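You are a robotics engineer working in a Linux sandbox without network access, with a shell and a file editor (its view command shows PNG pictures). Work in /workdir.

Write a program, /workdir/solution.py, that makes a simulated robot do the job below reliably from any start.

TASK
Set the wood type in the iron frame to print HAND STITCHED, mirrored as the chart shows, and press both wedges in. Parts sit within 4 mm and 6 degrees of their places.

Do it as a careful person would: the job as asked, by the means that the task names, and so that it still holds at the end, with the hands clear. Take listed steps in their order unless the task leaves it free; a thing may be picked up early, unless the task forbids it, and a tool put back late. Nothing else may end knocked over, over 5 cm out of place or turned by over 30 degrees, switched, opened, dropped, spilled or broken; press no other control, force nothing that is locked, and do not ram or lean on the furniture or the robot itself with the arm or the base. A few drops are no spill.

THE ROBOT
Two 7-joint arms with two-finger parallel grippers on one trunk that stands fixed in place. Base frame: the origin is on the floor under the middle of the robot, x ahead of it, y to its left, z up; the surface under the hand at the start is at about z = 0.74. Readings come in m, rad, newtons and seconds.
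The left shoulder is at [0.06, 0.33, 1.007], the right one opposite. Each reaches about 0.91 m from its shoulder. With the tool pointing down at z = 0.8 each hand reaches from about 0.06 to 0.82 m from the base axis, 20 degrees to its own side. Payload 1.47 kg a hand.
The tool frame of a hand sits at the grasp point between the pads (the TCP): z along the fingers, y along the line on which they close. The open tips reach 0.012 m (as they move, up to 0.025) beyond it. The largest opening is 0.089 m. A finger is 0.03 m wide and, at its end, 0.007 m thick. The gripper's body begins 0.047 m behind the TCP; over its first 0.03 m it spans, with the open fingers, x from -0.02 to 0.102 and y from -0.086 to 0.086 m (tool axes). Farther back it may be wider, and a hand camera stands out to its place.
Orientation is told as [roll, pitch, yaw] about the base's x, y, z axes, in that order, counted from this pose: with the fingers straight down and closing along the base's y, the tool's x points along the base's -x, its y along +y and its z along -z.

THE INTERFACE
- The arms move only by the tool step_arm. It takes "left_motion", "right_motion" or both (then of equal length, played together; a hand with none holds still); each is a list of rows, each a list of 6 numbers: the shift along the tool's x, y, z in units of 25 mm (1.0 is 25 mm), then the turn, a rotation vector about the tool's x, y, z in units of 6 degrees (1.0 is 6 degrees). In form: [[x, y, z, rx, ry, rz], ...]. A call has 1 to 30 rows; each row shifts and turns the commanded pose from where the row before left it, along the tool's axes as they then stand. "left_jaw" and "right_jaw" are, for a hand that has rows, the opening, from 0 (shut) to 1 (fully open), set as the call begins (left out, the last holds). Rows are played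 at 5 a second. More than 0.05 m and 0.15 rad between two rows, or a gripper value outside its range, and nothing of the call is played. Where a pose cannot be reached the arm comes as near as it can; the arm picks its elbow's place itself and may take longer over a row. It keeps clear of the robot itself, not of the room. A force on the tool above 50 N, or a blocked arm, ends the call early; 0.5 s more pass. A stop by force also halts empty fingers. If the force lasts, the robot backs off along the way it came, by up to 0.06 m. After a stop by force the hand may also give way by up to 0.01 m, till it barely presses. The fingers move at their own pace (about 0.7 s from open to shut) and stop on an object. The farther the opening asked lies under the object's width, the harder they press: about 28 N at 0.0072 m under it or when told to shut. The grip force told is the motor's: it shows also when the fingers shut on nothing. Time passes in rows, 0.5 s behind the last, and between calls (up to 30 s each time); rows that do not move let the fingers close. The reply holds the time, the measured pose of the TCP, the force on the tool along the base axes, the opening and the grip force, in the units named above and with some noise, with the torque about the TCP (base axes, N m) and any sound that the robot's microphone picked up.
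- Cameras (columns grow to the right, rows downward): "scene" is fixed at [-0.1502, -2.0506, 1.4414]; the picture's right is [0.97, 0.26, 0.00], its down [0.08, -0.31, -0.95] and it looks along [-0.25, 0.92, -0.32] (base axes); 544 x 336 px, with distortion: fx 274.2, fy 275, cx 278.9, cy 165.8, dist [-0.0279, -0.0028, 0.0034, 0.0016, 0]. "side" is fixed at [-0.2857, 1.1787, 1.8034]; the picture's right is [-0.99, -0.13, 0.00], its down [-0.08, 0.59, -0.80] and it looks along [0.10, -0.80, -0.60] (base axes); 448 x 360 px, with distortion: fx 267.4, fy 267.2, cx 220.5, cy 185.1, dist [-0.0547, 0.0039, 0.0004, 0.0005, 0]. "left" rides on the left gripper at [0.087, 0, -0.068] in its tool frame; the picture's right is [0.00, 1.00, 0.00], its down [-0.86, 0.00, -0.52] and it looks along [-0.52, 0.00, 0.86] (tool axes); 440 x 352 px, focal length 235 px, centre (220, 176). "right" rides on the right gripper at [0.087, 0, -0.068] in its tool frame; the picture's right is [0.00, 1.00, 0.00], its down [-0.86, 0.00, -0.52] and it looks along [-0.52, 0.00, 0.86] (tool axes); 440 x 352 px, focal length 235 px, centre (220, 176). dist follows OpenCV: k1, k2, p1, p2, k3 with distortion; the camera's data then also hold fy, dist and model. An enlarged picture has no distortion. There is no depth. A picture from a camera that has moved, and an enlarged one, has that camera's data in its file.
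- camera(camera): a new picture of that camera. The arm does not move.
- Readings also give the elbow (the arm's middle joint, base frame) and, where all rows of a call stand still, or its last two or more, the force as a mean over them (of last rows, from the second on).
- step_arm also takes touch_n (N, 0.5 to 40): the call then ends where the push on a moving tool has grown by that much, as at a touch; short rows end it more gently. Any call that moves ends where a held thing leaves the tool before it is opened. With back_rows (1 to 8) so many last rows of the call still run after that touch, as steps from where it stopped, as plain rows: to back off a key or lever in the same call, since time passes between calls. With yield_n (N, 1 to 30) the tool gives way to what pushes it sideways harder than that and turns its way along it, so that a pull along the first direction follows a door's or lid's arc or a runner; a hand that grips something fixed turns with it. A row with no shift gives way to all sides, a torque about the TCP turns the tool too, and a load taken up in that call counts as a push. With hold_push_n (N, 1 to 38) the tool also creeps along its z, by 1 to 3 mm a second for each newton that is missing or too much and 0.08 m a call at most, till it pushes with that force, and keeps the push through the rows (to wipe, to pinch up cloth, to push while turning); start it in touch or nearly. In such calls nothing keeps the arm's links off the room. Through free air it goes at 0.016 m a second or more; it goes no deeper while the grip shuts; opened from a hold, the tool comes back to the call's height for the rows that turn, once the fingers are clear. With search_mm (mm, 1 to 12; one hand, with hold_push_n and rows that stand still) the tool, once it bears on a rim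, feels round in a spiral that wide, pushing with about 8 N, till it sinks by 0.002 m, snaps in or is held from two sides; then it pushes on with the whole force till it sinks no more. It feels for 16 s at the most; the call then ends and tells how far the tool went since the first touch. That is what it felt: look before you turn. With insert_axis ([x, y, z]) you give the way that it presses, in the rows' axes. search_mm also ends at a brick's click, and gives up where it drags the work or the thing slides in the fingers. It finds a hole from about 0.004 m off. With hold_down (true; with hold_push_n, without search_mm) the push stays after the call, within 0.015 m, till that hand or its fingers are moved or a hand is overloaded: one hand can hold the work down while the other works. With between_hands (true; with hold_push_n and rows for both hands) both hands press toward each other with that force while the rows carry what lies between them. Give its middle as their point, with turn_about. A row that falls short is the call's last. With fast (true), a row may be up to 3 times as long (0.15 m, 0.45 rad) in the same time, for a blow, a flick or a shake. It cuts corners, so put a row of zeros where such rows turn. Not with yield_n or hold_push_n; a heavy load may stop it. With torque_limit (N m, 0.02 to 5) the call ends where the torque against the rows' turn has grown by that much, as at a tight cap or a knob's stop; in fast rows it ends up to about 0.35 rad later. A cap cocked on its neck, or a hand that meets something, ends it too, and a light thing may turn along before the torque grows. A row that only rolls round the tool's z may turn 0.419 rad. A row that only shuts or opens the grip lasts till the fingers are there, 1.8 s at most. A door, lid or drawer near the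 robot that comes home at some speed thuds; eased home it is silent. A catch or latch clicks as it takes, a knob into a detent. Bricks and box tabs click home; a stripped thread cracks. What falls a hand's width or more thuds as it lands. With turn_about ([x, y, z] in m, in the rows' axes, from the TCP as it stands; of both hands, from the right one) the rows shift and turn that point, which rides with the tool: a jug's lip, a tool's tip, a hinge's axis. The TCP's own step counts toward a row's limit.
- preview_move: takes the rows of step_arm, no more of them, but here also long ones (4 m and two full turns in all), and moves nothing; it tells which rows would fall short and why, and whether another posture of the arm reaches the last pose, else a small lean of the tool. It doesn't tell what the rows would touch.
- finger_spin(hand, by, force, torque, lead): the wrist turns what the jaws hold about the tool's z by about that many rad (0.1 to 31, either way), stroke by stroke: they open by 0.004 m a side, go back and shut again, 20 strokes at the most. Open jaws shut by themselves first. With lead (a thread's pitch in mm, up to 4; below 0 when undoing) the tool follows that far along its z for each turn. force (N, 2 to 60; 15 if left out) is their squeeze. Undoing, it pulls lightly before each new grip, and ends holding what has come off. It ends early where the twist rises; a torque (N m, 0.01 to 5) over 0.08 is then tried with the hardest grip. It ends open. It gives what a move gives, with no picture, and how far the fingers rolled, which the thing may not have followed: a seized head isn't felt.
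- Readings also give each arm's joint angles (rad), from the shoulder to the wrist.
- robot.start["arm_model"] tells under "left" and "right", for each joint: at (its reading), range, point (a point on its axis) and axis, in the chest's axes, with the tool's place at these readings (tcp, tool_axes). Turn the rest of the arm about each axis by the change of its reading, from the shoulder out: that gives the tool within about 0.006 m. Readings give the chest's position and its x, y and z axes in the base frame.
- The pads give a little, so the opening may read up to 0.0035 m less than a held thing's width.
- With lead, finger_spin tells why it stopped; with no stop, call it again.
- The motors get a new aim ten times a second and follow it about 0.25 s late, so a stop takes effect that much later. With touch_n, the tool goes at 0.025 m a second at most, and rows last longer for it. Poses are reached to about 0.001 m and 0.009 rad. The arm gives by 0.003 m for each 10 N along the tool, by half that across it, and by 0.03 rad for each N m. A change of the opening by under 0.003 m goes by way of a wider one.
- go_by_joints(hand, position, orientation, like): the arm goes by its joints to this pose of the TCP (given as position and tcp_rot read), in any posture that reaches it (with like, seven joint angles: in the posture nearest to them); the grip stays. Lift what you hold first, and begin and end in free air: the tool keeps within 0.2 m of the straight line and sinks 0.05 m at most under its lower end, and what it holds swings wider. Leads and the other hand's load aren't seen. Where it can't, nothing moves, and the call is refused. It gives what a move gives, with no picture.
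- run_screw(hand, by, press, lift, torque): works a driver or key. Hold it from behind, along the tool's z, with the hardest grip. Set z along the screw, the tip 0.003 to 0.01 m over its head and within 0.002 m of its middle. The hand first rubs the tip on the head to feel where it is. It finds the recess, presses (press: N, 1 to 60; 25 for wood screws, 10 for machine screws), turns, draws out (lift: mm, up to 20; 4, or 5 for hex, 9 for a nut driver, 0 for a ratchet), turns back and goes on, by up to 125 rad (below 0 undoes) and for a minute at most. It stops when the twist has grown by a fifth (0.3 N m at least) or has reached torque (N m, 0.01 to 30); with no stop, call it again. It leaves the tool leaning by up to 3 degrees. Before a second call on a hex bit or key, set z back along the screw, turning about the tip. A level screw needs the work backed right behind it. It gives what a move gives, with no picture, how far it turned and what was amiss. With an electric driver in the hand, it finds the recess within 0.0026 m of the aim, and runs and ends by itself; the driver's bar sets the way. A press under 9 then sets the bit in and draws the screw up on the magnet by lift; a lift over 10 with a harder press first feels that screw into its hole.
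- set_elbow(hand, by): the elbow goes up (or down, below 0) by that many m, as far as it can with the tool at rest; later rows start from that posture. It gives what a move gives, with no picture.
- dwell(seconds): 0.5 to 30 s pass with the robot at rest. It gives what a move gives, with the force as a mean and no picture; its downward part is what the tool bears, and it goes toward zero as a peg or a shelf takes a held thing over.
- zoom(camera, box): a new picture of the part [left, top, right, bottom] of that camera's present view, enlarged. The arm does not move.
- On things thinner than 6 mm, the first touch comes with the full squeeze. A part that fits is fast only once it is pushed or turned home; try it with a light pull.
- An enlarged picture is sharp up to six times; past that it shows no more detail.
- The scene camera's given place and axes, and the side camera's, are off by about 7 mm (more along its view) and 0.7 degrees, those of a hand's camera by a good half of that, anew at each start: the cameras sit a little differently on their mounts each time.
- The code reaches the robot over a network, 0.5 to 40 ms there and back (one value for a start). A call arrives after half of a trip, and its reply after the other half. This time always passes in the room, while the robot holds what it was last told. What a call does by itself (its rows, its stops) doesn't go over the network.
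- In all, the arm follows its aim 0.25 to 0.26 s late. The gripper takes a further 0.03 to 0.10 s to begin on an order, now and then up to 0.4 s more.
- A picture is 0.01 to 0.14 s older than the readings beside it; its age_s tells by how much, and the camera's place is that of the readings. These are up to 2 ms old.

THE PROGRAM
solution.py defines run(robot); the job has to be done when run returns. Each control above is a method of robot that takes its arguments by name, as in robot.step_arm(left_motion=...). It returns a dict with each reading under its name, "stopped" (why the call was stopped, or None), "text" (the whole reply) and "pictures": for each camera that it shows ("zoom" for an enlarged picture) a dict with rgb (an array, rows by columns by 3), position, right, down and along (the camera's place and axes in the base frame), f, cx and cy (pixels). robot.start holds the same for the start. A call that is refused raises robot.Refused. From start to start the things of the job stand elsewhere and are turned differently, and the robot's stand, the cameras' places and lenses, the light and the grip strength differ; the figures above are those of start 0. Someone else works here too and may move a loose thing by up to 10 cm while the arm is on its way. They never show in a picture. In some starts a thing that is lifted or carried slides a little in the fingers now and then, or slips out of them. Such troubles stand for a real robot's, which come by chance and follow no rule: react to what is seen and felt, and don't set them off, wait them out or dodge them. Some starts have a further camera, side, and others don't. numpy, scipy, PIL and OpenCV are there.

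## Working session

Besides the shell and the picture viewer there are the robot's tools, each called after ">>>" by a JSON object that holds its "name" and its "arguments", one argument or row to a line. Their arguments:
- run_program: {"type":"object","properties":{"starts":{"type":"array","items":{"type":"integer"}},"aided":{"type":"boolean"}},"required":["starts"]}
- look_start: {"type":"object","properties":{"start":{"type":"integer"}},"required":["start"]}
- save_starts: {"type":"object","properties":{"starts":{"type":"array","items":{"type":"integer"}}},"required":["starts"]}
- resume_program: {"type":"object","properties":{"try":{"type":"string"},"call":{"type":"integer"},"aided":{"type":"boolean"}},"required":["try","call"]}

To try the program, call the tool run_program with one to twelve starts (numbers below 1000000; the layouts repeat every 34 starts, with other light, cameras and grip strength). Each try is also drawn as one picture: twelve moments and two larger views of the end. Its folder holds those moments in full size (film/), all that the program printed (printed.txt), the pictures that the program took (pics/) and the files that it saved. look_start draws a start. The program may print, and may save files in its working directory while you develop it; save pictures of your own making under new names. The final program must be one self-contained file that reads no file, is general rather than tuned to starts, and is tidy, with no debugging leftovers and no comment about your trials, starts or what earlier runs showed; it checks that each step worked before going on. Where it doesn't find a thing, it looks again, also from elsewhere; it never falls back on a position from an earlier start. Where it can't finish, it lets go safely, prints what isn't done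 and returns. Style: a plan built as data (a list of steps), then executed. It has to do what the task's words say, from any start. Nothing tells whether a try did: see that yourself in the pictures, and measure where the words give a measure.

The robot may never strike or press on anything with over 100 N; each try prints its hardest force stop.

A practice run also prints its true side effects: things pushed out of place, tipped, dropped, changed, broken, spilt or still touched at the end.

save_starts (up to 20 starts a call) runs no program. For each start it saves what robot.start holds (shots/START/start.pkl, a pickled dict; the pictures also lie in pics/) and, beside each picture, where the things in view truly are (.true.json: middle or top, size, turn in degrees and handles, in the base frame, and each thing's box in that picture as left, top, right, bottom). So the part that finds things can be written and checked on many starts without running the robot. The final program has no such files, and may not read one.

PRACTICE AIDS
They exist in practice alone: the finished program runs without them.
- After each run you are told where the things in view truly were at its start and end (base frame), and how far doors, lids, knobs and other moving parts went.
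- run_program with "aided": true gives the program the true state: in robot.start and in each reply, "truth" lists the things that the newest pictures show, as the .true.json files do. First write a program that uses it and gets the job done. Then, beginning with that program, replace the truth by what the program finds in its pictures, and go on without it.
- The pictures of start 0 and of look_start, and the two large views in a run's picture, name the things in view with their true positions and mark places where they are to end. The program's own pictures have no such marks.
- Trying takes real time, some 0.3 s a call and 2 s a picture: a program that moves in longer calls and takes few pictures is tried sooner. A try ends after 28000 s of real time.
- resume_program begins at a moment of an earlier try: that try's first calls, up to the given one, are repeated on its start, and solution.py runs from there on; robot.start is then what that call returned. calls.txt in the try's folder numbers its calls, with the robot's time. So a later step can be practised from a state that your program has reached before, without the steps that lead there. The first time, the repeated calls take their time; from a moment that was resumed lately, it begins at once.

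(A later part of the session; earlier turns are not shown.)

```bash
cd /workdir && cat src/a_head.py src/b_view.py src/c_frame.py
```

```text
"""Sets wood type in the iron frame so that it prints HAND STITCHED, and presses both wedges in.

Lengths are in metres and angles in radians, unless a name or comment says otherwise.
A pose is a pair (position, rotation matrix) in the robot's base frame.
"""
import copy
import functools
import heapq
import itertools
from collections import namedtuple

import cv2
import numpy as np
from scipy import ndimage
from scipy.spatial import ConvexHull
from scipy.spatial.transform import Rotation

cv2.setNumThreads(1)

MM = 0.001
X, Y, Z = np.eye(3)

# The bench, the trays and the frame. Frame axes: x to the right, y to the back, origin on the top face.
TABLE_Z = 0.74
TRAY_HALF = np.array([150.0, 120.0]) * MM
TRAY_FLOOR, TRAY_HEIGHT, TRAY_RIM = 16 * MM, 21 * MM, 6 * MM
CHART_HALF_WIDTH, CHART_SLOPE = 0.2125, np.radians(62)
FRAME_HALF = np.array([100.0, 55.0]) * MM
FRAME_HEIGHT = 17 * MM
CHANNEL_HALF = np.array([78.15, 12.75]) * MM
CHANNEL_DEPTH = 10 * MM
LABEL_HALF = np.array([30.0, 6.0]) * MM
LABEL_Y = -46 * MM
ROW_Y = {"back": 24 * MM, "front": -24 * MM}

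# The forme as the chart shows it; each row is listed from its right end.
FORME = {"back": ["H", "A", "N", "D", "sprig", "wedge"],
         "front": ["S", "T", "I", "T", "C", "H", "E", "D", "wedge"]}
SPARES = ("K", "L", "R")

# Each piece's width (mm).
WIDTH = {"A": 20.4, "C": 18.2, "D": 18.9, "E": 16.1, "H": 21.1, "I": 11.6, "K": 22.6, "L": 15.0, "N": 19.6,
         "R": 21.8, "S": 16.8, "T": 17.5, "sprig": 58.3, "wedge": 16.0}
BODY, TYPE_HEIGHT = 24 * MM, 23 * MM

# Each letter's height on the black face (mm), and its strokes in hundredths of that height.
LETTERS = {
    "A": (16.5, [[-39, -42, 0, 42, 39, -42], [-24, -19, 24, -19]]),
    "C": (15.4, [[36, 24, 22, 39, 0, 42, -24, 34, -36, 12, -36, -12, -24, -34, 0, -42, 22, -39, 37, -22]]),
    "D": (15.5, [[-34, -42, -34, 42, 0, 42, 24, 32, 35, 10, 35, -10, 24, -32, 0, -42, -34, -42]]),
    "E": (14.1, [[32, 42, -31, 42, -31, -42, 33, -42], [-31, 1, 28, 1]]),
    "H": (17.1, [[-33, -42, -33, 42], [33, -42, 33, 42], [-33, 0, 33, 0]]),
    "I": (19.6, [[0, -42, 0, 42]]),
    "K": (18.5, [[-36, -42, -36, 42], [-36, -10, 28, 42], [-10, 8, 34, -42]]),
    "L": (14.5, [[-27, 42, -27, -42, 29, -42]]),
    "N": (16.1, [[-34, -42, -34, 42, 34, -42, 34, 42]]),
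    "R": (17.7, [[-36, -42, -36, 42, 12, 42, 31, 32, 31, 8, 12, -3, -36, -3], [6, -3, 35, -42]]),
    "S": (15.5, [[29, 26, 16, 40, -10, 41, -28, 30, -27, 12, 27, -10, 31, -28, 14, -41, -14, -41, -33, -25]]),
    "T": (16.9, [[-35, 42, 35, 42], [0, 42, 0, -42]])}
# The sprig's leaves and petals (x, y, radius) and its stem, in mm.
SPRIG_DOTS = ([(0.9, 5.4, 3.5), (17.2, 5.4, 3.5), (-7.2, -5.8, 3.5), (9.1, -5.8, 3.5)]
              + [(-20.1 + 5.1 * np.cos(a), 5.2 * np.sin(a), 2.4) for a in np.radians(range(0, 360, 60))])
SPRIG_STEM = [-13, -0.3, -3, -1.2, 11.6, 1.1, 24.5, -1.3]

# The hand. Tool axes at zero roll, pitch and yaw, and the camera's place and axes in the tool frame.
TOOL_DOWN = np.diag([-1.0, 1.0, -1.0])
CAMERA_AT = np.array([0.087, 0.0, -0.068])
CAMERA_LEAN = 0.5445
CAMERA_AXES = np.array([[0, -np.cos(CAMERA_LEAN), -np.sin(CAMERA_LEAN)],
                        [1, 0, 0],
                        [0, -np.sin(CAMERA_LEAN), np.cos(CAMERA_LEAN)]])
PICTURE = np.array([440, 352])
FULL_OPENING = 0.0889
ROW_SHIFT, ROW_TURN = 0.025, np.radians(6)


def wrap(angle):
    return (angle + np.pi) % (2 * np.pi) - np.pi


def unit(v):
    return v / (np.linalg.norm(v, axis=-1, keepdims=True) + 1e-12)


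def spin(axis, angle):
    """Rotation matrices about one unit axis, for one angle or an array of them."""
    k = np.cross(np.eye(3), axis)
    a = np.asarray(angle, float)[..., None, None]
    return np.eye(3) + np.sin(a) * k + (1 - np.cos(a)) * (k @ k)


def turn_by(vector):
    return Rotation.from_rotvec(vector).as_matrix()


def turn_between(a, b):
    """The rotation vector, in base axes, that takes rotation a to rotation b."""
    return Rotation.from_matrix(b @ np.swapaxes(a, -1, -2)).as_rotvec()


def angle_between(a, b):
    return np.linalg.norm(turn_between(a, b), axis=-1)


def least_turn(a, b):
    """The smallest rotation that takes direction a to direction b."""
    axis = np.cross(a, b)
    return turn_by(unit(axis if axis.any() else np.roll(a, 1)) * np.arctan2(np.linalg.norm(axis), a @ b))


def grid(*axes):
    """All combinations of the given coordinates, one point to a row."""
    return np.stack(np.meshgrid(*axes, indexing="ij"), -1).reshape(-1, len(axes))


def finger_reach(opening):
    """How far the fingertips stand out beyond the TCP at this opening."""
    return np.interp(opening / MM, [0, 13, 24, 36, 49, 67, 89], [24.3, 25.2, 25.3, 24.5, 23.0, 19.6, 12.4]) * MM


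BOX_CORNERS = grid([-1, 1], [-1, 1], [-1, 1])
# For each of a box's twelve edges: its direction, and the outward normals of the two faces that meet in it.
BOX_EDGES = np.array([[np.eye(3)[a], u * np.eye(3)[a - 2], v * np.eye(3)[a - 1]]
                      for a in range(3) for u in (-1, 1) for v in (-1, 1)])


class Box:
    """A box in the room: its middle, its axes and its half sizes."""

    def __init__(self, position, axes, half):
        self.position = np.array(position, float)
        self.axes = np.array(axes, float)
        self.half = np.array(half, float)

    def to_base(self, local):
        return np.asarray(local) @ self.axes.T + self.position

    def to_local(self, points):
        return (points - self.position) @ self.axes

    def at(self, position, axes):
        """The same thing in another pose."""
        other = copy.copy(self)
        other.position, other.axes = position, axes
        return other

    def corners(self, margin=0.0):
        return self.to_base(BOX_CORNERS * (self.half + margin))

    def distance(self, points):
        """How far the points lie outside the box (below 0: inside)."""
        return (np.abs(self.to_local(points)) - self.half).max(-1)

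    def hides(self, eye, points, margin=0.0):
        """Which of the points the box hides from the eye."""
        origin = self.to_local(eye)
        rays = self.to_local(points) - origin + 1e-12
        a, b = (-self.half - margin - origin) / rays, (self.half + margin - origin) / rays
        enter, leave = np.minimum(a, b).max(-1), np.maximum(a, b).min(-1)
        return (enter < leave) & (enter < 1) & (leave > 0)

    def edges(self, view):
        """Points on the edges that the view sees, as shares of the half sizes, and their directions."""
        eye = self.to_local(view.position)
        middles = (BOX_EDGES[:, 1] + BOX_EDGES[:, 2]) * self.half
        facing = np.einsum("efc,ec->ef", BOX_EDGES[:, 1:], unit(eye - middles)).max(1)
        points, tangents = [], []
        for along, one, other in BOX_EDGES[facing > 0.08]:
            run = np.linspace(-0.8, 0.8, int(along @ self.half / 0.002) + 2)
            points.append(one + other + run[:, None] * along)
            tangents.append(np.tile(along, (len(run), 1)))
        return np.concatenate(points), np.concatenate(tangents)


# ---------------------------------------------------------------- pictures

def sample(image, pixels):
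    """The image at an array of sub-pixel places."""
    flat = pixels.reshape(-1, 2).astype(np.float32)
    count = len(flat)
    flat = np.concatenate([flat, np.zeros((-count % 1024, 2), np.float32)]).reshape(-1, 1024, 2)
    values = cv2.remap(image, flat, None, cv2.INTER_LINEAR, borderMode=cv2.BORDER_REPLICATE)
    return values.reshape(-1, *image.shape[2:])[:count].reshape(pixels.shape[:-1] + image.shape[2:])


def stitch(whole, tiles, zoom):
    """One large picture from the enlarged tiles of a view, exposed like the plain picture."""
    width, height = PICTURE
    large = cv2.resize(whole["rgb"], None, fx=zoom, fy=zoom, interpolation=cv2.INTER_CUBIC)

    def tone(rgb):
        small = cv2.resize(rgb, None, fx=0.125, fy=0.125, interpolation=cv2.INTER_AREA)
        return cv2.GaussianBlur(small.astype(np.float32), (0, 0), 4) + 2

    for tile in tiles:
        left = round(whole["cx"] * zoom - tile["cx"])
        top = round(whole["cy"] * zoom - tile["cy"])
        part = large[top:top + height, left:left + width]
        gain = cv2.resize(tone(part) / tone(tile["rgb"]), (width, height))
        part[:] = np.clip(tile["rgb"] * gain, 0, 255)
    steady = {key: np.mean([p[key] for p in [whole] + tiles], 0) for key in ("position", "right", "down", "along")}
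    return dict(steady, rgb=large, f=whole["f"] * zoom, cx=whole["cx"] * zoom, cy=whole["cy"] * zoom)


class View:
    """A hand camera's picture.

    mount holds that camera's errors and is shared by all its views: its shift, its turn, and the arm's offset.
    wood is the bench top's log colour; left out, it is taken from the picture.
    """

    def __init__(self, picture, mount, opening, wood=None):
        self.rgb = picture["rgb"]
        self.f = picture["f"]
        self.centre = np.array([picture["cx"], picture["cy"]]) - 0.5
        self.size = np.array(self.rgb.shape[1::-1])
        axes = np.array([picture["right"], picture["down"], picture["along"]]).T
        self.told = np.array(picture["position"]), Rotation.from_matrix(axes).as_matrix()
        self.mount = mount
        self.opening = opening
        self.refresh()
        self.wood = self.commonest_warm_colour() if wood is None else wood

    def commonest_warm_colour(self):
        colour = log_colour(self.rgb[::6, ::6])[self.clear[::6, ::6] > 0]
        warmth = colour[:, 0] - colour[:, 2]
        lit = colour[:, 1] > np.percentile(colour[:, 1], 90) - 0.7
        return np.median(colour[lit & (warmth > np.percentile(warmth[lit], 95) - 0.2)], 0)

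    def aim(self, mount):
        position, axes = self.told
        self.position = position + axes @ mount[:3] + mount[6:]
        self.axes = axes @ turn_by(mount[3:6])

    def refresh(self):
        """Takes over the mount's present values and marks where the fingers cover the picture."""
        position, axes = self.told
        self.aim(self.mount)
        tool = axes @ CAMERA_AXES.T
        tcp = position - tool @ CAMERA_AT + self.mount[6:]
        self.tool = tcp, tool
        self.clear = np.ones(self.rgb.shape[:2], np.uint8)
        tip = finger_reach(self.opening)
        shapes = [grid([-0.04, 0.04], [-0.05, 0.05], [-0.06, -0.046])]
        for side, (thick, near, far) in itertools.product((-1, 1), ((8, 22, -1), (15, 45, 17), (30, 70, 38))):
            shapes.append(grid([-17 * MM, 17 * MM], side * (self.opening / 2 + np.array([-0.5, thick]) * MM),
                               tip - np.array([near, far]) * MM))
        for corners in shapes:
            outline = cv2.convexHull(self.project(corners @ tool.T + tcp).astype(np.int32))
            cv2.fillConvexPoly(self.clear, outline, 0)

    def project(self, points):
        local = (points - self.position) @ self.axes
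        return local[..., :2] / np.maximum(local[..., 2:], 0.01) * self.f + self.centre

    def rays(self, pixels):
        flat = (pixels - self.centre) / self.f
        return np.concatenate([flat, np.ones_like(flat[..., :1])], -1) @ self.axes.T

    def on_level(self, pixels, z):
        rays = self.rays(pixels)
        return self.position + rays * (z - self.position[2]) / np.minimum(rays[..., 2:], -1e-3)

    def pixel_size(self, point):
        return (point - self.position) @ self.axes[:, 2] / self.f

    def shows(self, pixels, border=3):
        inside = ((pixels >= border) & (pixels < self.size - 1 - border)).all(-1)
        at = np.clip(pixels, 0, self.size - 1).astype(int)
        return inside & (self.clear[at[..., 1], at[..., 0]] > 0)


def log_colour(rgb):
    return np.log(np.asarray(rgb, np.float32) + 6)


def find_edges(view, points, tangents, reach, contrast=None):
    """Looks across each model edge point for the picture's edge.

    contrast gives for each point the colour change to expect along the normal; None takes any change.
    Returns the pixels found, the normals there and the edges' strengths (0 where there is none).
    """
    pixels = view.project(points)
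    along = unit(view.project(points + tangents * MM) - pixels)
    normals = along[:, ::-1] * [1, -1]
    size = view.pixel_size(points.mean(0))
    pitch = max(0.8, 0.2 * MM / size)
    half = int(reach / size / pitch) + 3
    offsets = np.arange(-half, half + 1) * pitch
    lines = pixels[:, None] + normals[:, None] * offsets[:, None]
    strips = lines[:, :, None] + along[:, None, None] * (np.linspace(-2, 2, 5) * pitch)[:, None]
    profile = log_colour(sample(view.rgb, strips).mean(2, dtype=np.float32))
    slope = ndimage.gaussian_filter1d(profile, 0.9, axis=1, order=1, mode="nearest")
    slope = np.linalg.norm(slope, axis=2) if contrast is None else np.einsum("nkc,nc->nk", slope, contrast)
    before, here, after = slope[:, :-2], slope[:, 1:-1], slope[:, 2:]
    peaks = (here > before) & (here >= after) & (here > 0) & view.shows(lines[:, 1:-1])
    nearness = np.exp(-(offsets[1:-1] / offsets[-1]) ** 2)
    best = np.argmax(peaks * np.sqrt(np.maximum(here, 0)) * nearness, axis=1)
    pick = np.arange(len(points)), best
    shift = (before[pick] - after[pick]) / (2 * (before[pick] - 2 * here[pick] + after[pick]) - 1e-9)
    found = pixels + normals * (offsets[best + 1] + np.clip(shift, -1, 1) * pitch)[:, None]
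    return found, normals, here[pick] * peaks[pick] * view.shows(pixels)


def robust_fit(misses, start, steps, scale, prior):
    """Gauss-Newton on misses(values) that gives outliers beyond scale little weight.

    prior is a pair (expected values, their spreads), which are weighed against misses of that scale.
    """
    values = np.array(start, float)
    expected, spread = prior
    stiffness = (scale / np.asarray(spread, float)) ** 2
    now = misses(values)
    slopes = np.stack([(misses(values + 1e-5 * e) - now) / 1e-5 for e in np.eye(len(values))], 1)
    for _ in range(steps):
        weights = 1 / (1 + (now / scale) ** 2) ** 2
        step = np.linalg.solve(slopes.T * weights @ slopes + np.diag(stiffness),
                               -slopes.T @ (weights * now) - stiffness * (values - expected))
        values += step
        now = now + slopes @ step
    return values, now


# ---------------------------------------------------------------- the bench and the frame

class Bench:
    """The bench from above, in cells, sorted by colour into wood, iron, pale things and brass."""

    CELL = 2.5 * MM
    XS = np.arange(0.22, 0.98, CELL)
    YS = np.arange(-0.68, 0.72, CELL)

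    def __init__(self, views, z):
        shape = len(self.XS), len(self.YS)
        self.cells = grid(self.XS, self.YS, [z]).reshape(*shape, 3)
        self.seen = np.zeros(shape, np.float32)
        votes = np.zeros((4, *shape), np.float32)
        for view in views:
            pixels = view.project(self.cells)
            shown = view.shows(pixels)
            votes += shown * self.kinds(log_colour(sample(cv2.blur(view.rgb, (3, 3)), pixels)) - view.wood)
            self.seen += shown
        self.wood, self.iron, self.pale, self.brass = votes / np.maximum(self.seen, 1)

    @staticmethod
    def kinds(colour):
        red, green, blue = np.moveaxis(colour, -1, 0)
        grey = red - blue < -0.27
        brass = green - blue > 0.3
        return np.array([~grey & ~brass & (green > -0.45), grey & (green < -0.08), grey & (green >= -0.08), brass])

    def at(self, layer, points):
        index = (points[..., :2] - [self.XS[0], self.YS[0]]) / self.CELL
        return sample(layer.astype(np.float32), index[..., ::-1])

    def match(self, layer, half, yaws, band=0.03):
        """Where a rectangle's border best shows in the layer, with nothing round it: score, x, y, yaw."""
        count = int(np.hypot(*half) / self.CELL) + 8
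        span = np.arange(-count, count + 1) * self.CELL
        offsets = grid(span, span, [0]).reshape(len(span), len(span), 3)
        found = []
        for yaw in np.radians(yaws):
            outside = (np.abs(offsets @ spin(Z, yaw))[..., :2] - half).max(-1)
            inner, ring = (outside < 0) & (outside > -band), (outside > 4 * MM) & (outside < 16 * MM)
            kernel = (inner / inner.sum() - ring / ring.sum()).astype(np.float32)
            scores = cv2.filter2D(layer.astype(np.float32), -1, kernel, borderType=cv2.BORDER_CONSTANT)
            found.append((scores.max(), *self.cells.reshape(-1, 3)[scores.argmax(), :2], yaw))
        return max(found)


class Frame:
    """The iron frame's place: the middle of its top face, and its turn."""

    def __init__(self, x, y, yaw):
        self.values = np.array([x, y, yaw])
        self.position = np.array([x, y, TABLE_Z + FRAME_HEIGHT])
        self.axes = spin(Z, yaw)

    def to_base(self, local):
        return np.asarray(local) @ self.axes.T + self.position

    def to_local(self, points):
        return (points - self.position) @ self.axes

    def covers(self, point, margin):
        return (np.abs(self.to_local(point)[..., :2]) < FRAME_HALF + margin).all(-1)

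    def boxes(self):
        """The frame as solid boxes: the plate under the channels, the three rails and the two ends."""
        (x, y), (inner_x, inner_y), row = FRAME_HALF, CHANNEL_HALF, ROW_Y["back"]
        spans = [(-x, x, -y, y, -CHANNEL_DEPTH), (-x, x, inner_y - row, row - inner_y, 0),
                 (-x, x, row + inner_y, y, 0), (-x, x, -y, -row - inner_y, 0),
                 (inner_x, x, -y, y, 0), (-x, -inner_x, -y, y, 0)]
        return [box_between(self, [x0, y0, -FRAME_HEIGHT], [x1, y1, top]) for x0, x1, y0, y1, top in spans]

    def edges(self, view, detail):
        """Points on the edges that the view shows well, their directions and the colour change across them."""
        eye = self.to_local(view.position)
        points, outward = rectangle(FRAME_HALF, 0)
        wall_shows = ((eye - points) * outward).sum(1) > 0
        sets = [(points - wall_shows[:, None] * Z * FRAME_HEIGHT, outward, [1, 0, -1])]
        if detail:
            sets = [(points[~wall_shows], outward[~wall_shows], [0.8, 0.2, -0.4]),
                    (*rectangle(LABEL_HALF, LABEL_Y), [-0.6, -0.4, 0.2])]
            for y in ROW_Y.values():
                points, outward = rectangle(CHANNEL_HALF, y)
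                wall_shows = (unit(eye - points) * outward).sum(1) < -0.12
                sets.append((points[wall_shows], outward[wall_shows], [0.4, 0.4, 0.4]))
        points, outward = (np.concatenate([s[i] for s in sets]) for i in (0, 1))
        contrast = np.concatenate([np.tile(s[2], (len(s[0]), 1)) for s in sets])
        return points, np.cross(outward, Z), contrast


def box_between(holder, low, high):
    """The box between two corners, which are given in the holder's axes."""
    return Box(holder.to_base(np.add(low, high) / 2), holder.axes, np.subtract(high, low) / 2)


def rectangle(half, y):
    """Points round a level rectangle, with the outward directions."""
    points, outward = [], []
    for axis, side in itertools.product((0, 1), (-1, 1)):
        run = np.linspace(-1, 1, int(half[1 - axis] / 0.003) + 4)[1:-1] * half[1 - axis]
        points.append(np.eye(3)[axis] * side * half[axis] + run[:, None] * np.eye(3)[1 - axis] + y * Y)
        outward.append(np.tile(np.eye(3)[axis] * side, (len(run), 1)))
    return np.concatenate(points), np.concatenate(outward)


def locate_frame(bench):
    """The frame's rough place: an iron rectangle with no iron round it and brass on its front. Or None."""
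    score, x, y, yaw = bench.match(bench.iron, FRAME_HALF, range(0, 180, 4), band=0.06)
    if score < 0.45:
        return None
    label = grid(np.linspace(-36, 36, 25) * MM, LABEL_Y + np.linspace(-10, 10, 9) * MM, [0])
    return max((Frame(x, y, yaw), Frame(x, y, yaw + np.pi)),
               key=lambda frame: bench.at(bench.brass, frame.to_base(label)).sum())


def fit_frame(frame, views, reaches, others=(), mounts=()):
    """Fits the frame, and the camera mounts that are given, to the edges in the views that no other box hides.

    Returns the frame and the share of its edge points that agree.
    """
    def aim_views(values):
        for i, mount in enumerate(mounts):
            for view in views:
                if view.mount is mount:
                    view.aim(values[3 + 9 * i:12 + 9 * i])

    def misses(values):
        aim_views(values)
        trial = Frame(*values[:3])
        return np.concatenate([((view.project(trial.to_base(points)) - found) * normals).sum(1)
                               * view.pixel_size(frame.position) for view, points, found, normals in marks])

    values = np.concatenate([frame.values, *mounts])
    spread = [0.02, 0.02, 0.2] + ([0.001] * 3 + [0.003] * 3 + [0.0004] * 3) * len(mounts)
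    for reach in reaches:
        marks, tried = [], 0
        for view in views:
            points, tangents, contrast = frame.edges(view, detail=reach < 4 * MM)
            places = frame.to_base(points)
            shown = view.shows(view.project(places))
            for box in others:
                shown &= ~box.hides(view.position, places, 0.5 * MM)
            found, normals, strength = find_edges(view, places, tangents @ frame.axes.T, reach, contrast)
            good = shown & (strength > 0.03)
            marks.append((view, points[good], found[good], normals[good]))
            tried += shown.sum()
        expected = np.concatenate([frame.values, np.zeros(9 * len(mounts))])
        values, left = robust_fit(misses, values, 8, reach / 2.5, (expected, np.multiply(spread, 1 + reach / MM)))
        aim_views(values)
        frame = Frame(*values[:3])
    for i, mount in enumerate(mounts):
        mount[:] = values[3 + 9 * i:12 + 9 * i]
    return frame, (np.abs(left) < 0.6 * MM).sum() / max(tried, 20)
```

```bash
cd /workdir && cat src/d_part.py src/e_find.py
```

```text
# ---------------------------------------------------------------- the pieces of type

# The 24 ways to lay a box's axes onto themselves, and its six faces as (right, up, outward).
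BOX_SWAPS = np.round(Rotation.create_group("O").as_matrix())
BOX_FACES = np.array([[np.eye(3)[a - 2] * s, np.eye(3)[a - 1], np.eye(3)[a] * s] for a in range(3) for s in (1, -1)])
INK_CELL = 0.5 * MM
CREDIBLE = 0.5


def size_of(name):
    return np.array([WIDTH[name] * MM, BODY, TYPE_HEIGHT])


def draw_marks(name):
    """The ink on a piece's black face and on its front face, as pictures 128 cells wide, read from outside."""
    def pixels(places):
        return np.round((np.reshape(places, (-1, 2)) * [8, -8] + 255.5) * 8).astype(np.int32)

    black, red = np.zeros((2, 512, 512), np.uint8)
    if name == "sprig":
        for x, y, radius in SPRIG_DOTS:
            cv2.circle(black, pixels([x, y])[0].tolist(), int(radius * 64), 255, -1, shift=3)
        cv2.polylines(black, [pixels(SPRIG_STEM)], False, 255, 8, shift=3)
        cv2.circle(red, pixels([0, 4.9])[0].tolist(), 4 * 64, 255, -1, shift=3)
    else:
        height, strokes = LETTERS[name]
        for stroke in strokes:
            stroke = np.reshape(stroke, (-1, 2)) / 100
            cv2.polylines(black, [pixels(stroke * [-height, height])], False, 255, int(1.5 * height), shift=3)
            cv2.polylines(red, [pixels(stroke * 8.3 + [0, 5.1])], False, 255, 13, shift=3)
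    return [cv2.GaussianBlur(cv2.resize(ink, (128, 128), interpolation=cv2.INTER_AREA) / np.float32(255), (0, 0), 1.0)
            for ink in (black, red)]


MARKS = {name: draw_marks(name) for name in [*LETTERS, "sprig"]}


class Part(Box):
    """A loose thing: a block or a wedge."""

    name = None
    support = 0.0
    just_seen = pressed = False

    def level(self):
        """Takes away a tilt so small that it can only be an error of sight."""
        up = self.axes[:, np.abs(self.axes[2]).argmax()]
        if abs(up[2]) > np.cos(np.radians(3)):
            self.axes = least_turn(up * np.sign(up[2]), Z) @ self.axes
        return self


class Block(Part):
    """A piece of type. Once it is read, z leaves the black face and -y the face with the red mark."""

    lead = likeness = stain = 0.0

    @property
    def sure(self):
        return self.lead >= 12

    @property
    def credit(self):
        """How well the views bear the piece out; true pieces come well above a half."""
        return self.support + min(self.likeness, 90) / 300 - 2 * max(self.stain - 0.06, 0)

    def skin(self):
        """Points along all the edges."""
        run = np.linspace(-1, 1, 13)[:, None, None]
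        return self.to_base(((BOX_EDGES[:, 1] + BOX_EDGES[:, 2] + run * BOX_EDGES[:, 0]) * self.half).reshape(-1, 3))

    def boxes(self):
        return [self]

    def ink(self, face, views, others):
        """The black ink, the red ink and what is not wood on one face, and how well each of its cells is seen."""
        right, up, outward = face
        columns, rows = (int((np.abs(axis) @ self.half - MM) / INK_CELL) for axis in (right, up))
        across, down = ((np.arange(-n, n) + 0.5) * INK_CELL for n in (min(columns, 64), min(rows, 64)))
        points = self.to_base(outward * self.half + across[:, None] * right - down[:, None, None] * up)
        middle = self.to_base(outward * self.half)
        ink = np.zeros((3, *points.shape[:2]), np.float32)
        total, seen = np.zeros_like(ink[:2])
        for view in views:
            facing = unit(view.position - middle) @ self.axes @ outward
            if facing < 0.2:
                continue
            pixels = view.project(points)
            shown = view.shows(pixels)
            for box in others:
                shown &= ~box.hides(view.position, points, 0.3 * MM)
            if shown.mean() < 0.3:
                continue
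            colour = cv2.GaussianBlur(log_colour(sample(view.rgb, pixels)), (0, 0), 0.7) - view.wood
            red, green, blue = np.moveaxis(colour, -1, 0)
            black = cv2.morphologyEx(red, cv2.MORPH_BLACKHAT, np.ones((17, 17), np.uint8))
            black *= black > 0.2
            warmth = red - green - np.median((red - green)[shown])
            redness = np.clip((warmth - 0.08) / 0.45, 0, 1)
            grain = max(view.pixel_size(middle), 0.35 * MM) / facing
            quality = shown * np.clip((2.6 * MM - grain) / (1.6 * MM), 0, 1)
            alien = ((red - blue < -0.27) & (black == 0)) | (green - blue > 0.3 - np.minimum(green, 0) / 2)
            ink += quality ** 3 * np.array([np.clip(black / 0.9, 0, 1) * (1 - redness), redness, alien])
            total += quality ** 3
            seen = np.maximum(seen, quality)
        return ink / (total + 1e-6), seen

    def read(self, views, others, trust=0.0):
        """Names the piece and sets its axes and size by the marks on its faces.

        likeness is how much ink (square mm) that explains, lead how much better it is than the next reading,
        and stain the share of the faces that then looks wrong. trust is the lead of an earlier reading.
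        """
        near = [box for box in others if box.distance(self.position) < 0.05]
        gains, inked, area = {}, 0, 1
        for face in BOX_FACES:
            ink, seen = self.ink(face, views, near)
            inked += (seen * ink ** 2).sum() * (INK_CELL / MM) ** 2
            area += seen.sum() * (INK_CELL / MM) ** 2
            for quarter in range(4):
                up = np.round(turn_by(face[2] * -quarter * np.pi / 2) @ face[1])
                turned, weight = np.rot90(ink, quarter, (1, 2)), np.rot90(seen, quarter)
                window = tuple(slice(64 - n // 2, 64 + n // 2) for n in weight.shape)
                for name, marks in MARKS.items():
                    gains[name, *face[2], *up] = [
                        (weight * mark[window] * (2 * layer - mark[window])).sum() * (INK_CELL / MM) ** 2
                        for layer, mark in zip(turned, marks)]
        readings = []
        for name, (i, swap) in itertools.product(MARKS, enumerate(BOX_SWAPS)):
            _, back, top = swap.T
            gain = gains[name, *top, *back][0] + 2 * gains[name, *-back, *top][1]
            misfit = np.abs(np.abs(swap.T) @ self.half * 2 - size_of(name)) / MM
            earlier = trust * (name == self.name and swap.trace() == 3)
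            readings.append((gain + earlier - 6 * np.maximum(misfit - 0.5, 0).sum(), gain, name, i))
        (best, self.likeness, self.name, i), (second, *_) = sorted(readings, reverse=True)[:2]
        self.lead, self.stain = best - second, (inked - self.likeness) / area
        self.axes = self.axes @ BOX_SWAPS[i]
        half = size_of(self.name) / 2
        self.position = self.to_base((np.abs(BOX_SWAPS[i].T) @ self.half - half) * np.round(self.axes[2]))
        self.half = half
        return self


# How far a fit may shift a thing along and turn it about three axes.
ANY_WAY = (0.01, 0.01, 0.01, 0.3, 0.3, 0.3)
SLIDING = (0.01, 0.01, 0, 0, 0, 0.2)
SLIPPING = (0, 0, 0.01, 0, 0.1, 0)
IN_FINGERS = (0, 0.002, 0.01, 0, 0.1, 0)


def fit_part(part, views, reaches, others=(), spread=ANY_WAY, basis=np.eye(3), stretch=0.0):
    """Moves the part onto the edges in the views, and notes as its support how well they then bear it out.

    spread is how far it may shift along and turn about the axes of basis, stretch how far its size may change.
    """
    def moved(values):
        return part.position + basis @ values[:3], turn_by(basis @ values[3:6]) @ part.axes

    def misses(values):
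        position, axes = moved(values)
        return np.concatenate([((view.project(points * (part.half + values[6:]) @ axes.T + position) - found)
                                * normals).sum(1) * view.pixel_size(position)
                               for view, points, found, normals, _ in marks])

    views = [view for view in views if view.shows(view.project(part.corners())).any()]
    near = [box for box in others if box.distance(part.position) < 0.05]
    prior = np.zeros(9), np.concatenate([spread, [stretch] * 3]) + 1e-7
    for reach in reaches:
        marks, tried = [], 0
        for view in views:
            points, tangents = part.edges(view)
            places = part.to_base(points * part.half)
            shown = view.shows(view.project(places))
            for box in near:
                shown &= ~box.hides(view.position, places, -MM)
            found, normals, strength = find_edges(view, places, tangents @ part.axes.T, reach)
            good = shown & (strength > 0.025)
            marks.append((view, points[good], found[good], normals[good], np.minimum(strength[good] / 0.07, 1)))
            tried += shown.sum()
        if sum(len(mark[1]) for mark in marks) < 12:
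            part.support = 0.0
            break
        values, left = robust_fit(misses, np.zeros(9), 6, reach / 2.5, prior)
        part.position, part.axes = moved(values)
        part.half = part.half + values[6:]
        part.support = np.concatenate([mark[4] for mark in marks]) @ np.exp(-(left / (0.45 * MM)) ** 2) / tried
    return part


def fit_held(part, view, tool):
    """The held part as the view shows it, allowing for a slip between the fingers; None where nothing fits."""
    def trial(slip, swing):
        guess = part.at(part.position + tool[:, 2] * slip, turn_by(tool[:, 1] * swing) @ part.axes)
        fit_part(guess, [view], (2 * MM, 1.2 * MM), (), SLIPPING, tool)
        fit_part(guess, [view], (0.8 * MM, 0.6 * MM), (), IN_FINGERS, tool).read([view], (), trust=1000)
        moved = np.linalg.norm(guess.position - part.position) + 0.03 * angle_between(guess.axes, part.axes)
        return guess.credit - 12 * moved, guess

    slips = np.array([0, -3, 3, 6, 9, 12]) * MM
    score, best = max((trial(*start) for start in grid(slips, [0, -0.2, 0.2])), key=lambda found: found[0])
    return best if best.credit > CREDIBLE else None


def rests(part, others, slack):
    """Whether the part stands on something without sinking into anything."""
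    skin = part.skin()
    gaps = np.array([[box.distance(skin - Z * drop).min() for drop in (0, slack)]
                     for box in others if box.distance(part.position) < 0.05] + [[1, 1]])
    return gaps[:, 0].min() > -slack and (gaps[:, 1] < np.minimum(0, gaps[:, 0] - slack / 4)).any()


# ---------------------------------------------------------------- finding the type

PART_LEVEL = 0.762
# One rotation for each way that a box's three axes can lie, in steps of about four degrees.
RODRIGUES = grid(*[np.linspace(-0.42, 0.42, 25)] * 3)
RODRIGUES = RODRIGUES[np.abs(RODRIGUES).sum(1) < 1.03]
BOX_TURNS = Rotation.from_quat(np.c_[RODRIGUES, np.ones(len(RODRIGUES))]).as_matrix().astype(np.float32)


class Lines:
    """The short straight edges in a view that have wood on one side and that no known thing explains."""

    def __init__(self, view):
        self.view = view
        tone = (np.sqrt(view.rgb[..., 0], dtype=np.float32) * 15.9).astype(np.uint8)
        found = cv2.createLineSegmentDetector(quant=1.2).detect(tone)[0]
        self.ends = np.zeros((0, 2, 2)) if found is None else found.reshape(-1, 2, 2).astype(float)
        self.marks = self.ends[:, :1] + np.diff(self.ends, axis=1) * np.linspace(0.1, 0.9, 5)[:, None]
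        rays = view.rays(self.ends)
        self.normals = unit(np.cross(rays[:, 0], rays[:, 1]))
        self.places = view.on_level(self.marks, PART_LEVEL)
        run = self.ends[:, 1] - self.ends[:, 0]
        self.lengths = np.linalg.norm(run, axis=1) * view.pixel_size(self.places[:, 2])
        across = unit(run)[:, None, ::-1] * [1, -1]
        sides = np.array([log_colour(sample(view.rgb, self.marks + s * across).mean(1)) for s in (-4, -2, 2, 4)])
        step, ramp = np.linalg.norm([sides[1] - sides[2], sides[0] - sides[3]], axis=2)
        self.live = ((self.lengths > 4.5 * MM) & (self.lengths < 66 * MM) & view.shows(self.marks).all(1)
                     & (step > 0.08) & (step > 0.66 * ramp) & Bench.kinds(sides[1:3] - view.wood)[0].any(0))

    def distances(self, point):
        """How near the point each line passes, as the view sees them."""
        return np.linalg.norm(self.marks - self.view.project(point), axis=2).min(1) * self.view.pixel_size(point)

    def explain(self, corners):
        """Drops the lines within the outline of these corners."""
        outline = cv2.convexHull(self.view.project(corners).astype(np.float32))
        for i in np.flatnonzero(self.live):
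            self.live[i] = any(cv2.pointPolygonTest(outline, tuple(p), False) < 0 for p in self.marks[i, ::2])


def likely_turns(normals, weights, count):
    """The box orientations whose axes explain most of the lines, given as normals of their planes."""
    misses = np.abs(BOX_TURNS.transpose(2, 0, 1) @ normals.T.astype(np.float32))
    votes = np.sqrt(np.maximum(1 - (misses / 0.06) ** 2, 0) @ weights).sum(0)
    turns = []
    for level in [True] + [False] * count:
        turn = BOX_TURNS[(votes * (BOX_TURNS[:, 2, 2] > 0.9999) if level else votes).argmax()].astype(float)
        if not level:
            votes[np.abs(BOX_TURNS.transpose(0, 2, 1) @ turn).max(2).min(1) > 0.98] = 0
        for scale in (0.04, 0.025, 0.02):
            axes = turn.T[np.abs(normals @ turn).argmin(1)]
            miss, slopes = (axes * normals).sum(1), np.cross(axes, normals) * (Z if level else 1)
            weighted = slopes.T * weights / (1 + (miss / scale) ** 2) ** 2
            turn = turn_by(-np.linalg.solve(weighted @ slopes + 1e-4 * np.eye(3), weighted @ miss)) @ turn
        turns.append(turn)
    return turns


def likely_boxes(line_sets, point, axes):
    """For each shape of block, the place near the point where most lines lie on its edges, with its vote."""
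    reach = 60
    plane = grid(*[np.arange(-reach, reach + 1) * MM] * 2).astype(np.float32)
    votes = np.zeros((12, 2 * reach + 1, 2 * reach + 1), np.float32)
    for lines in line_sets:
        near = lines.live & (lines.distances(point) < 45 * MM)
        eye = (lines.view.position - point) @ axes
        normals, lengths = lines.normals[near] @ axes, lines.lengths[near]
        for a in range(3):
            mine = np.abs(normals[:, a]) < 0.015 + 0.3 * MM / lengths
            middles = (lines.places[near][mine, 2] - point) @ axes
            flat = normals[mine][:, [a - 2, a - 1]].astype(np.float32)
            gaps = plane @ flat.T - (normals[mine] * eye).sum(1) + normals[mine, a] * middles[:, a]
            layer = np.minimum(np.maximum(1 - (gaps / (1.3 * MM)) ** 2, 0) @ lengths[mine], 0.026)
            for e in range(4 * a, 4 * a + 4):
                if (BOX_EDGES[e, 1:] @ eye).max() > 0.012:
                    votes[e] += layer.reshape(votes.shape[1:])
    found = []
    for long_axis, width in itertools.product(range(3), (6, 8, 10, 29)):
        half = np.where(np.arange(3) == long_axis, width, 12)
        span = np.minimum(half + 8, reach - half)
        total = 0
        for a in range(3):
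            layer = 0
            for e in range(4 * a, 4 * a + 4):
                at = reach + ((BOX_EDGES[e, 1] + BOX_EDGES[e, 2]) * half).astype(int)
                layer = layer + votes[(e, *(slice(at[k] - span[k], at[k] + span[k] + 1) for k in (a - 2, a - 1)))]
            total = total + np.expand_dims(layer.T if a == 1 else layer, a)
        rise = sum(np.ix_(*[np.arange(-n, n + 1) * up for n, up in zip(span, axes[2])]))
        foot = point[2] + (rise - np.abs(axes[2]) @ half) * MM - TABLE_Z
        total *= (foot > -3 * MM) * np.where(foot < 0.02, 1, 0.8)
        offset = np.array(np.unravel_index(total.argmax(), total.shape)) - span
        found.append((total.max(), Block(point + axes @ offset * MM, axes, half * MM)))
    return found


def block_near(line_sets, point, others):
    """The block that fits the views best near the point, or None."""
    line_sets = [lines for lines in line_sets if lines.view.shows(lines.view.project(point))]
    if len(line_sets) < 2:
        return None
    normals = np.concatenate([lines.normals[lines.live] for lines in line_sets])
    weights = np.concatenate([(np.minimum(lines.lengths, 0.024) / (1 + (lines.distances(point) / 0.018) ** 4))
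                              [lines.live] for lines in line_sets])
    keep = weights > 0.7 * MM
    guesses = [guess for axes in likely_turns(normals[keep], weights[keep], 3)
               for guess in likely_boxes(line_sets, point, axes)]
    guesses.sort(key=lambda guess: -guess[0])
    views = [lines.view for lines in line_sets]
    near = [box for box in others if box.distance(point) < 0.07]
    resting = (block for _, block in guesses if rests(block, near, 3.5 * MM))
    blocks = [fit_part(block, views, (1.5 * MM, MM), near, stretch=MM) for block in itertools.islice(resting, 5)]
    blocks = sorted((block for block in blocks if block.support > 0.35), key=lambda block: -block.support)
    blocks = [fit_part(block.read(views, near), views, (1.2 * MM, 0.8 * MM), near) for block in blocks[:3]]
    blocks = [block.read(views, near) for block in blocks if rests(block, near, 2 * MM)]
    return max(blocks, key=lambda block: block.credit, default=None)


def find_blocks(views, scene, wanted):
    """Adds the blocks that the views show within the wanted area. Returns the places where edges fit no block."""
    line_sets = [Lines(view) for view in views]
    for lines in line_sets:
        lines.live &= wanted(lines.places[:, 2])
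        for part in scene.parts:
            lines.explain(part.corners(1.5 * MM))
    cells = grid(Bench.XS, Bench.YS, [PART_LEVEL])
    barred = np.zeros(len(cells), bool)
    puzzles = []
    while len(puzzles) < 35:
        places = np.concatenate([lines.places[lines.live] for lines in line_sets])
        weights = np.concatenate([np.minimum(lines.lengths[lines.live], 0.024) for lines in line_sets])
        density = np.histogram2d(*places[..., :2].reshape(-1, 2).T, weights=np.repeat(weights, 5) / 5,
                                 bins=[np.append(s, s[-1] + Bench.CELL) for s in (Bench.XS, Bench.YS)])[0]
        density = cv2.GaussianBlur(density, (0, 0), 4).ravel() * 100 * ~barred
        if density.max() < 0.05:
            break
        point = cells[density.argmax()]
        barred |= np.linalg.norm(cells - point, axis=1) < 0.012
        block = block_near(line_sets, point, scene.boxes())
        if block and block.credit > CREDIBLE:
            scene.parts.append(block.level())
            for lines in line_sets:
                lines.explain(block.corners(1.5 * MM))
        else:
            puzzles.append(point)
    return puzzles
```

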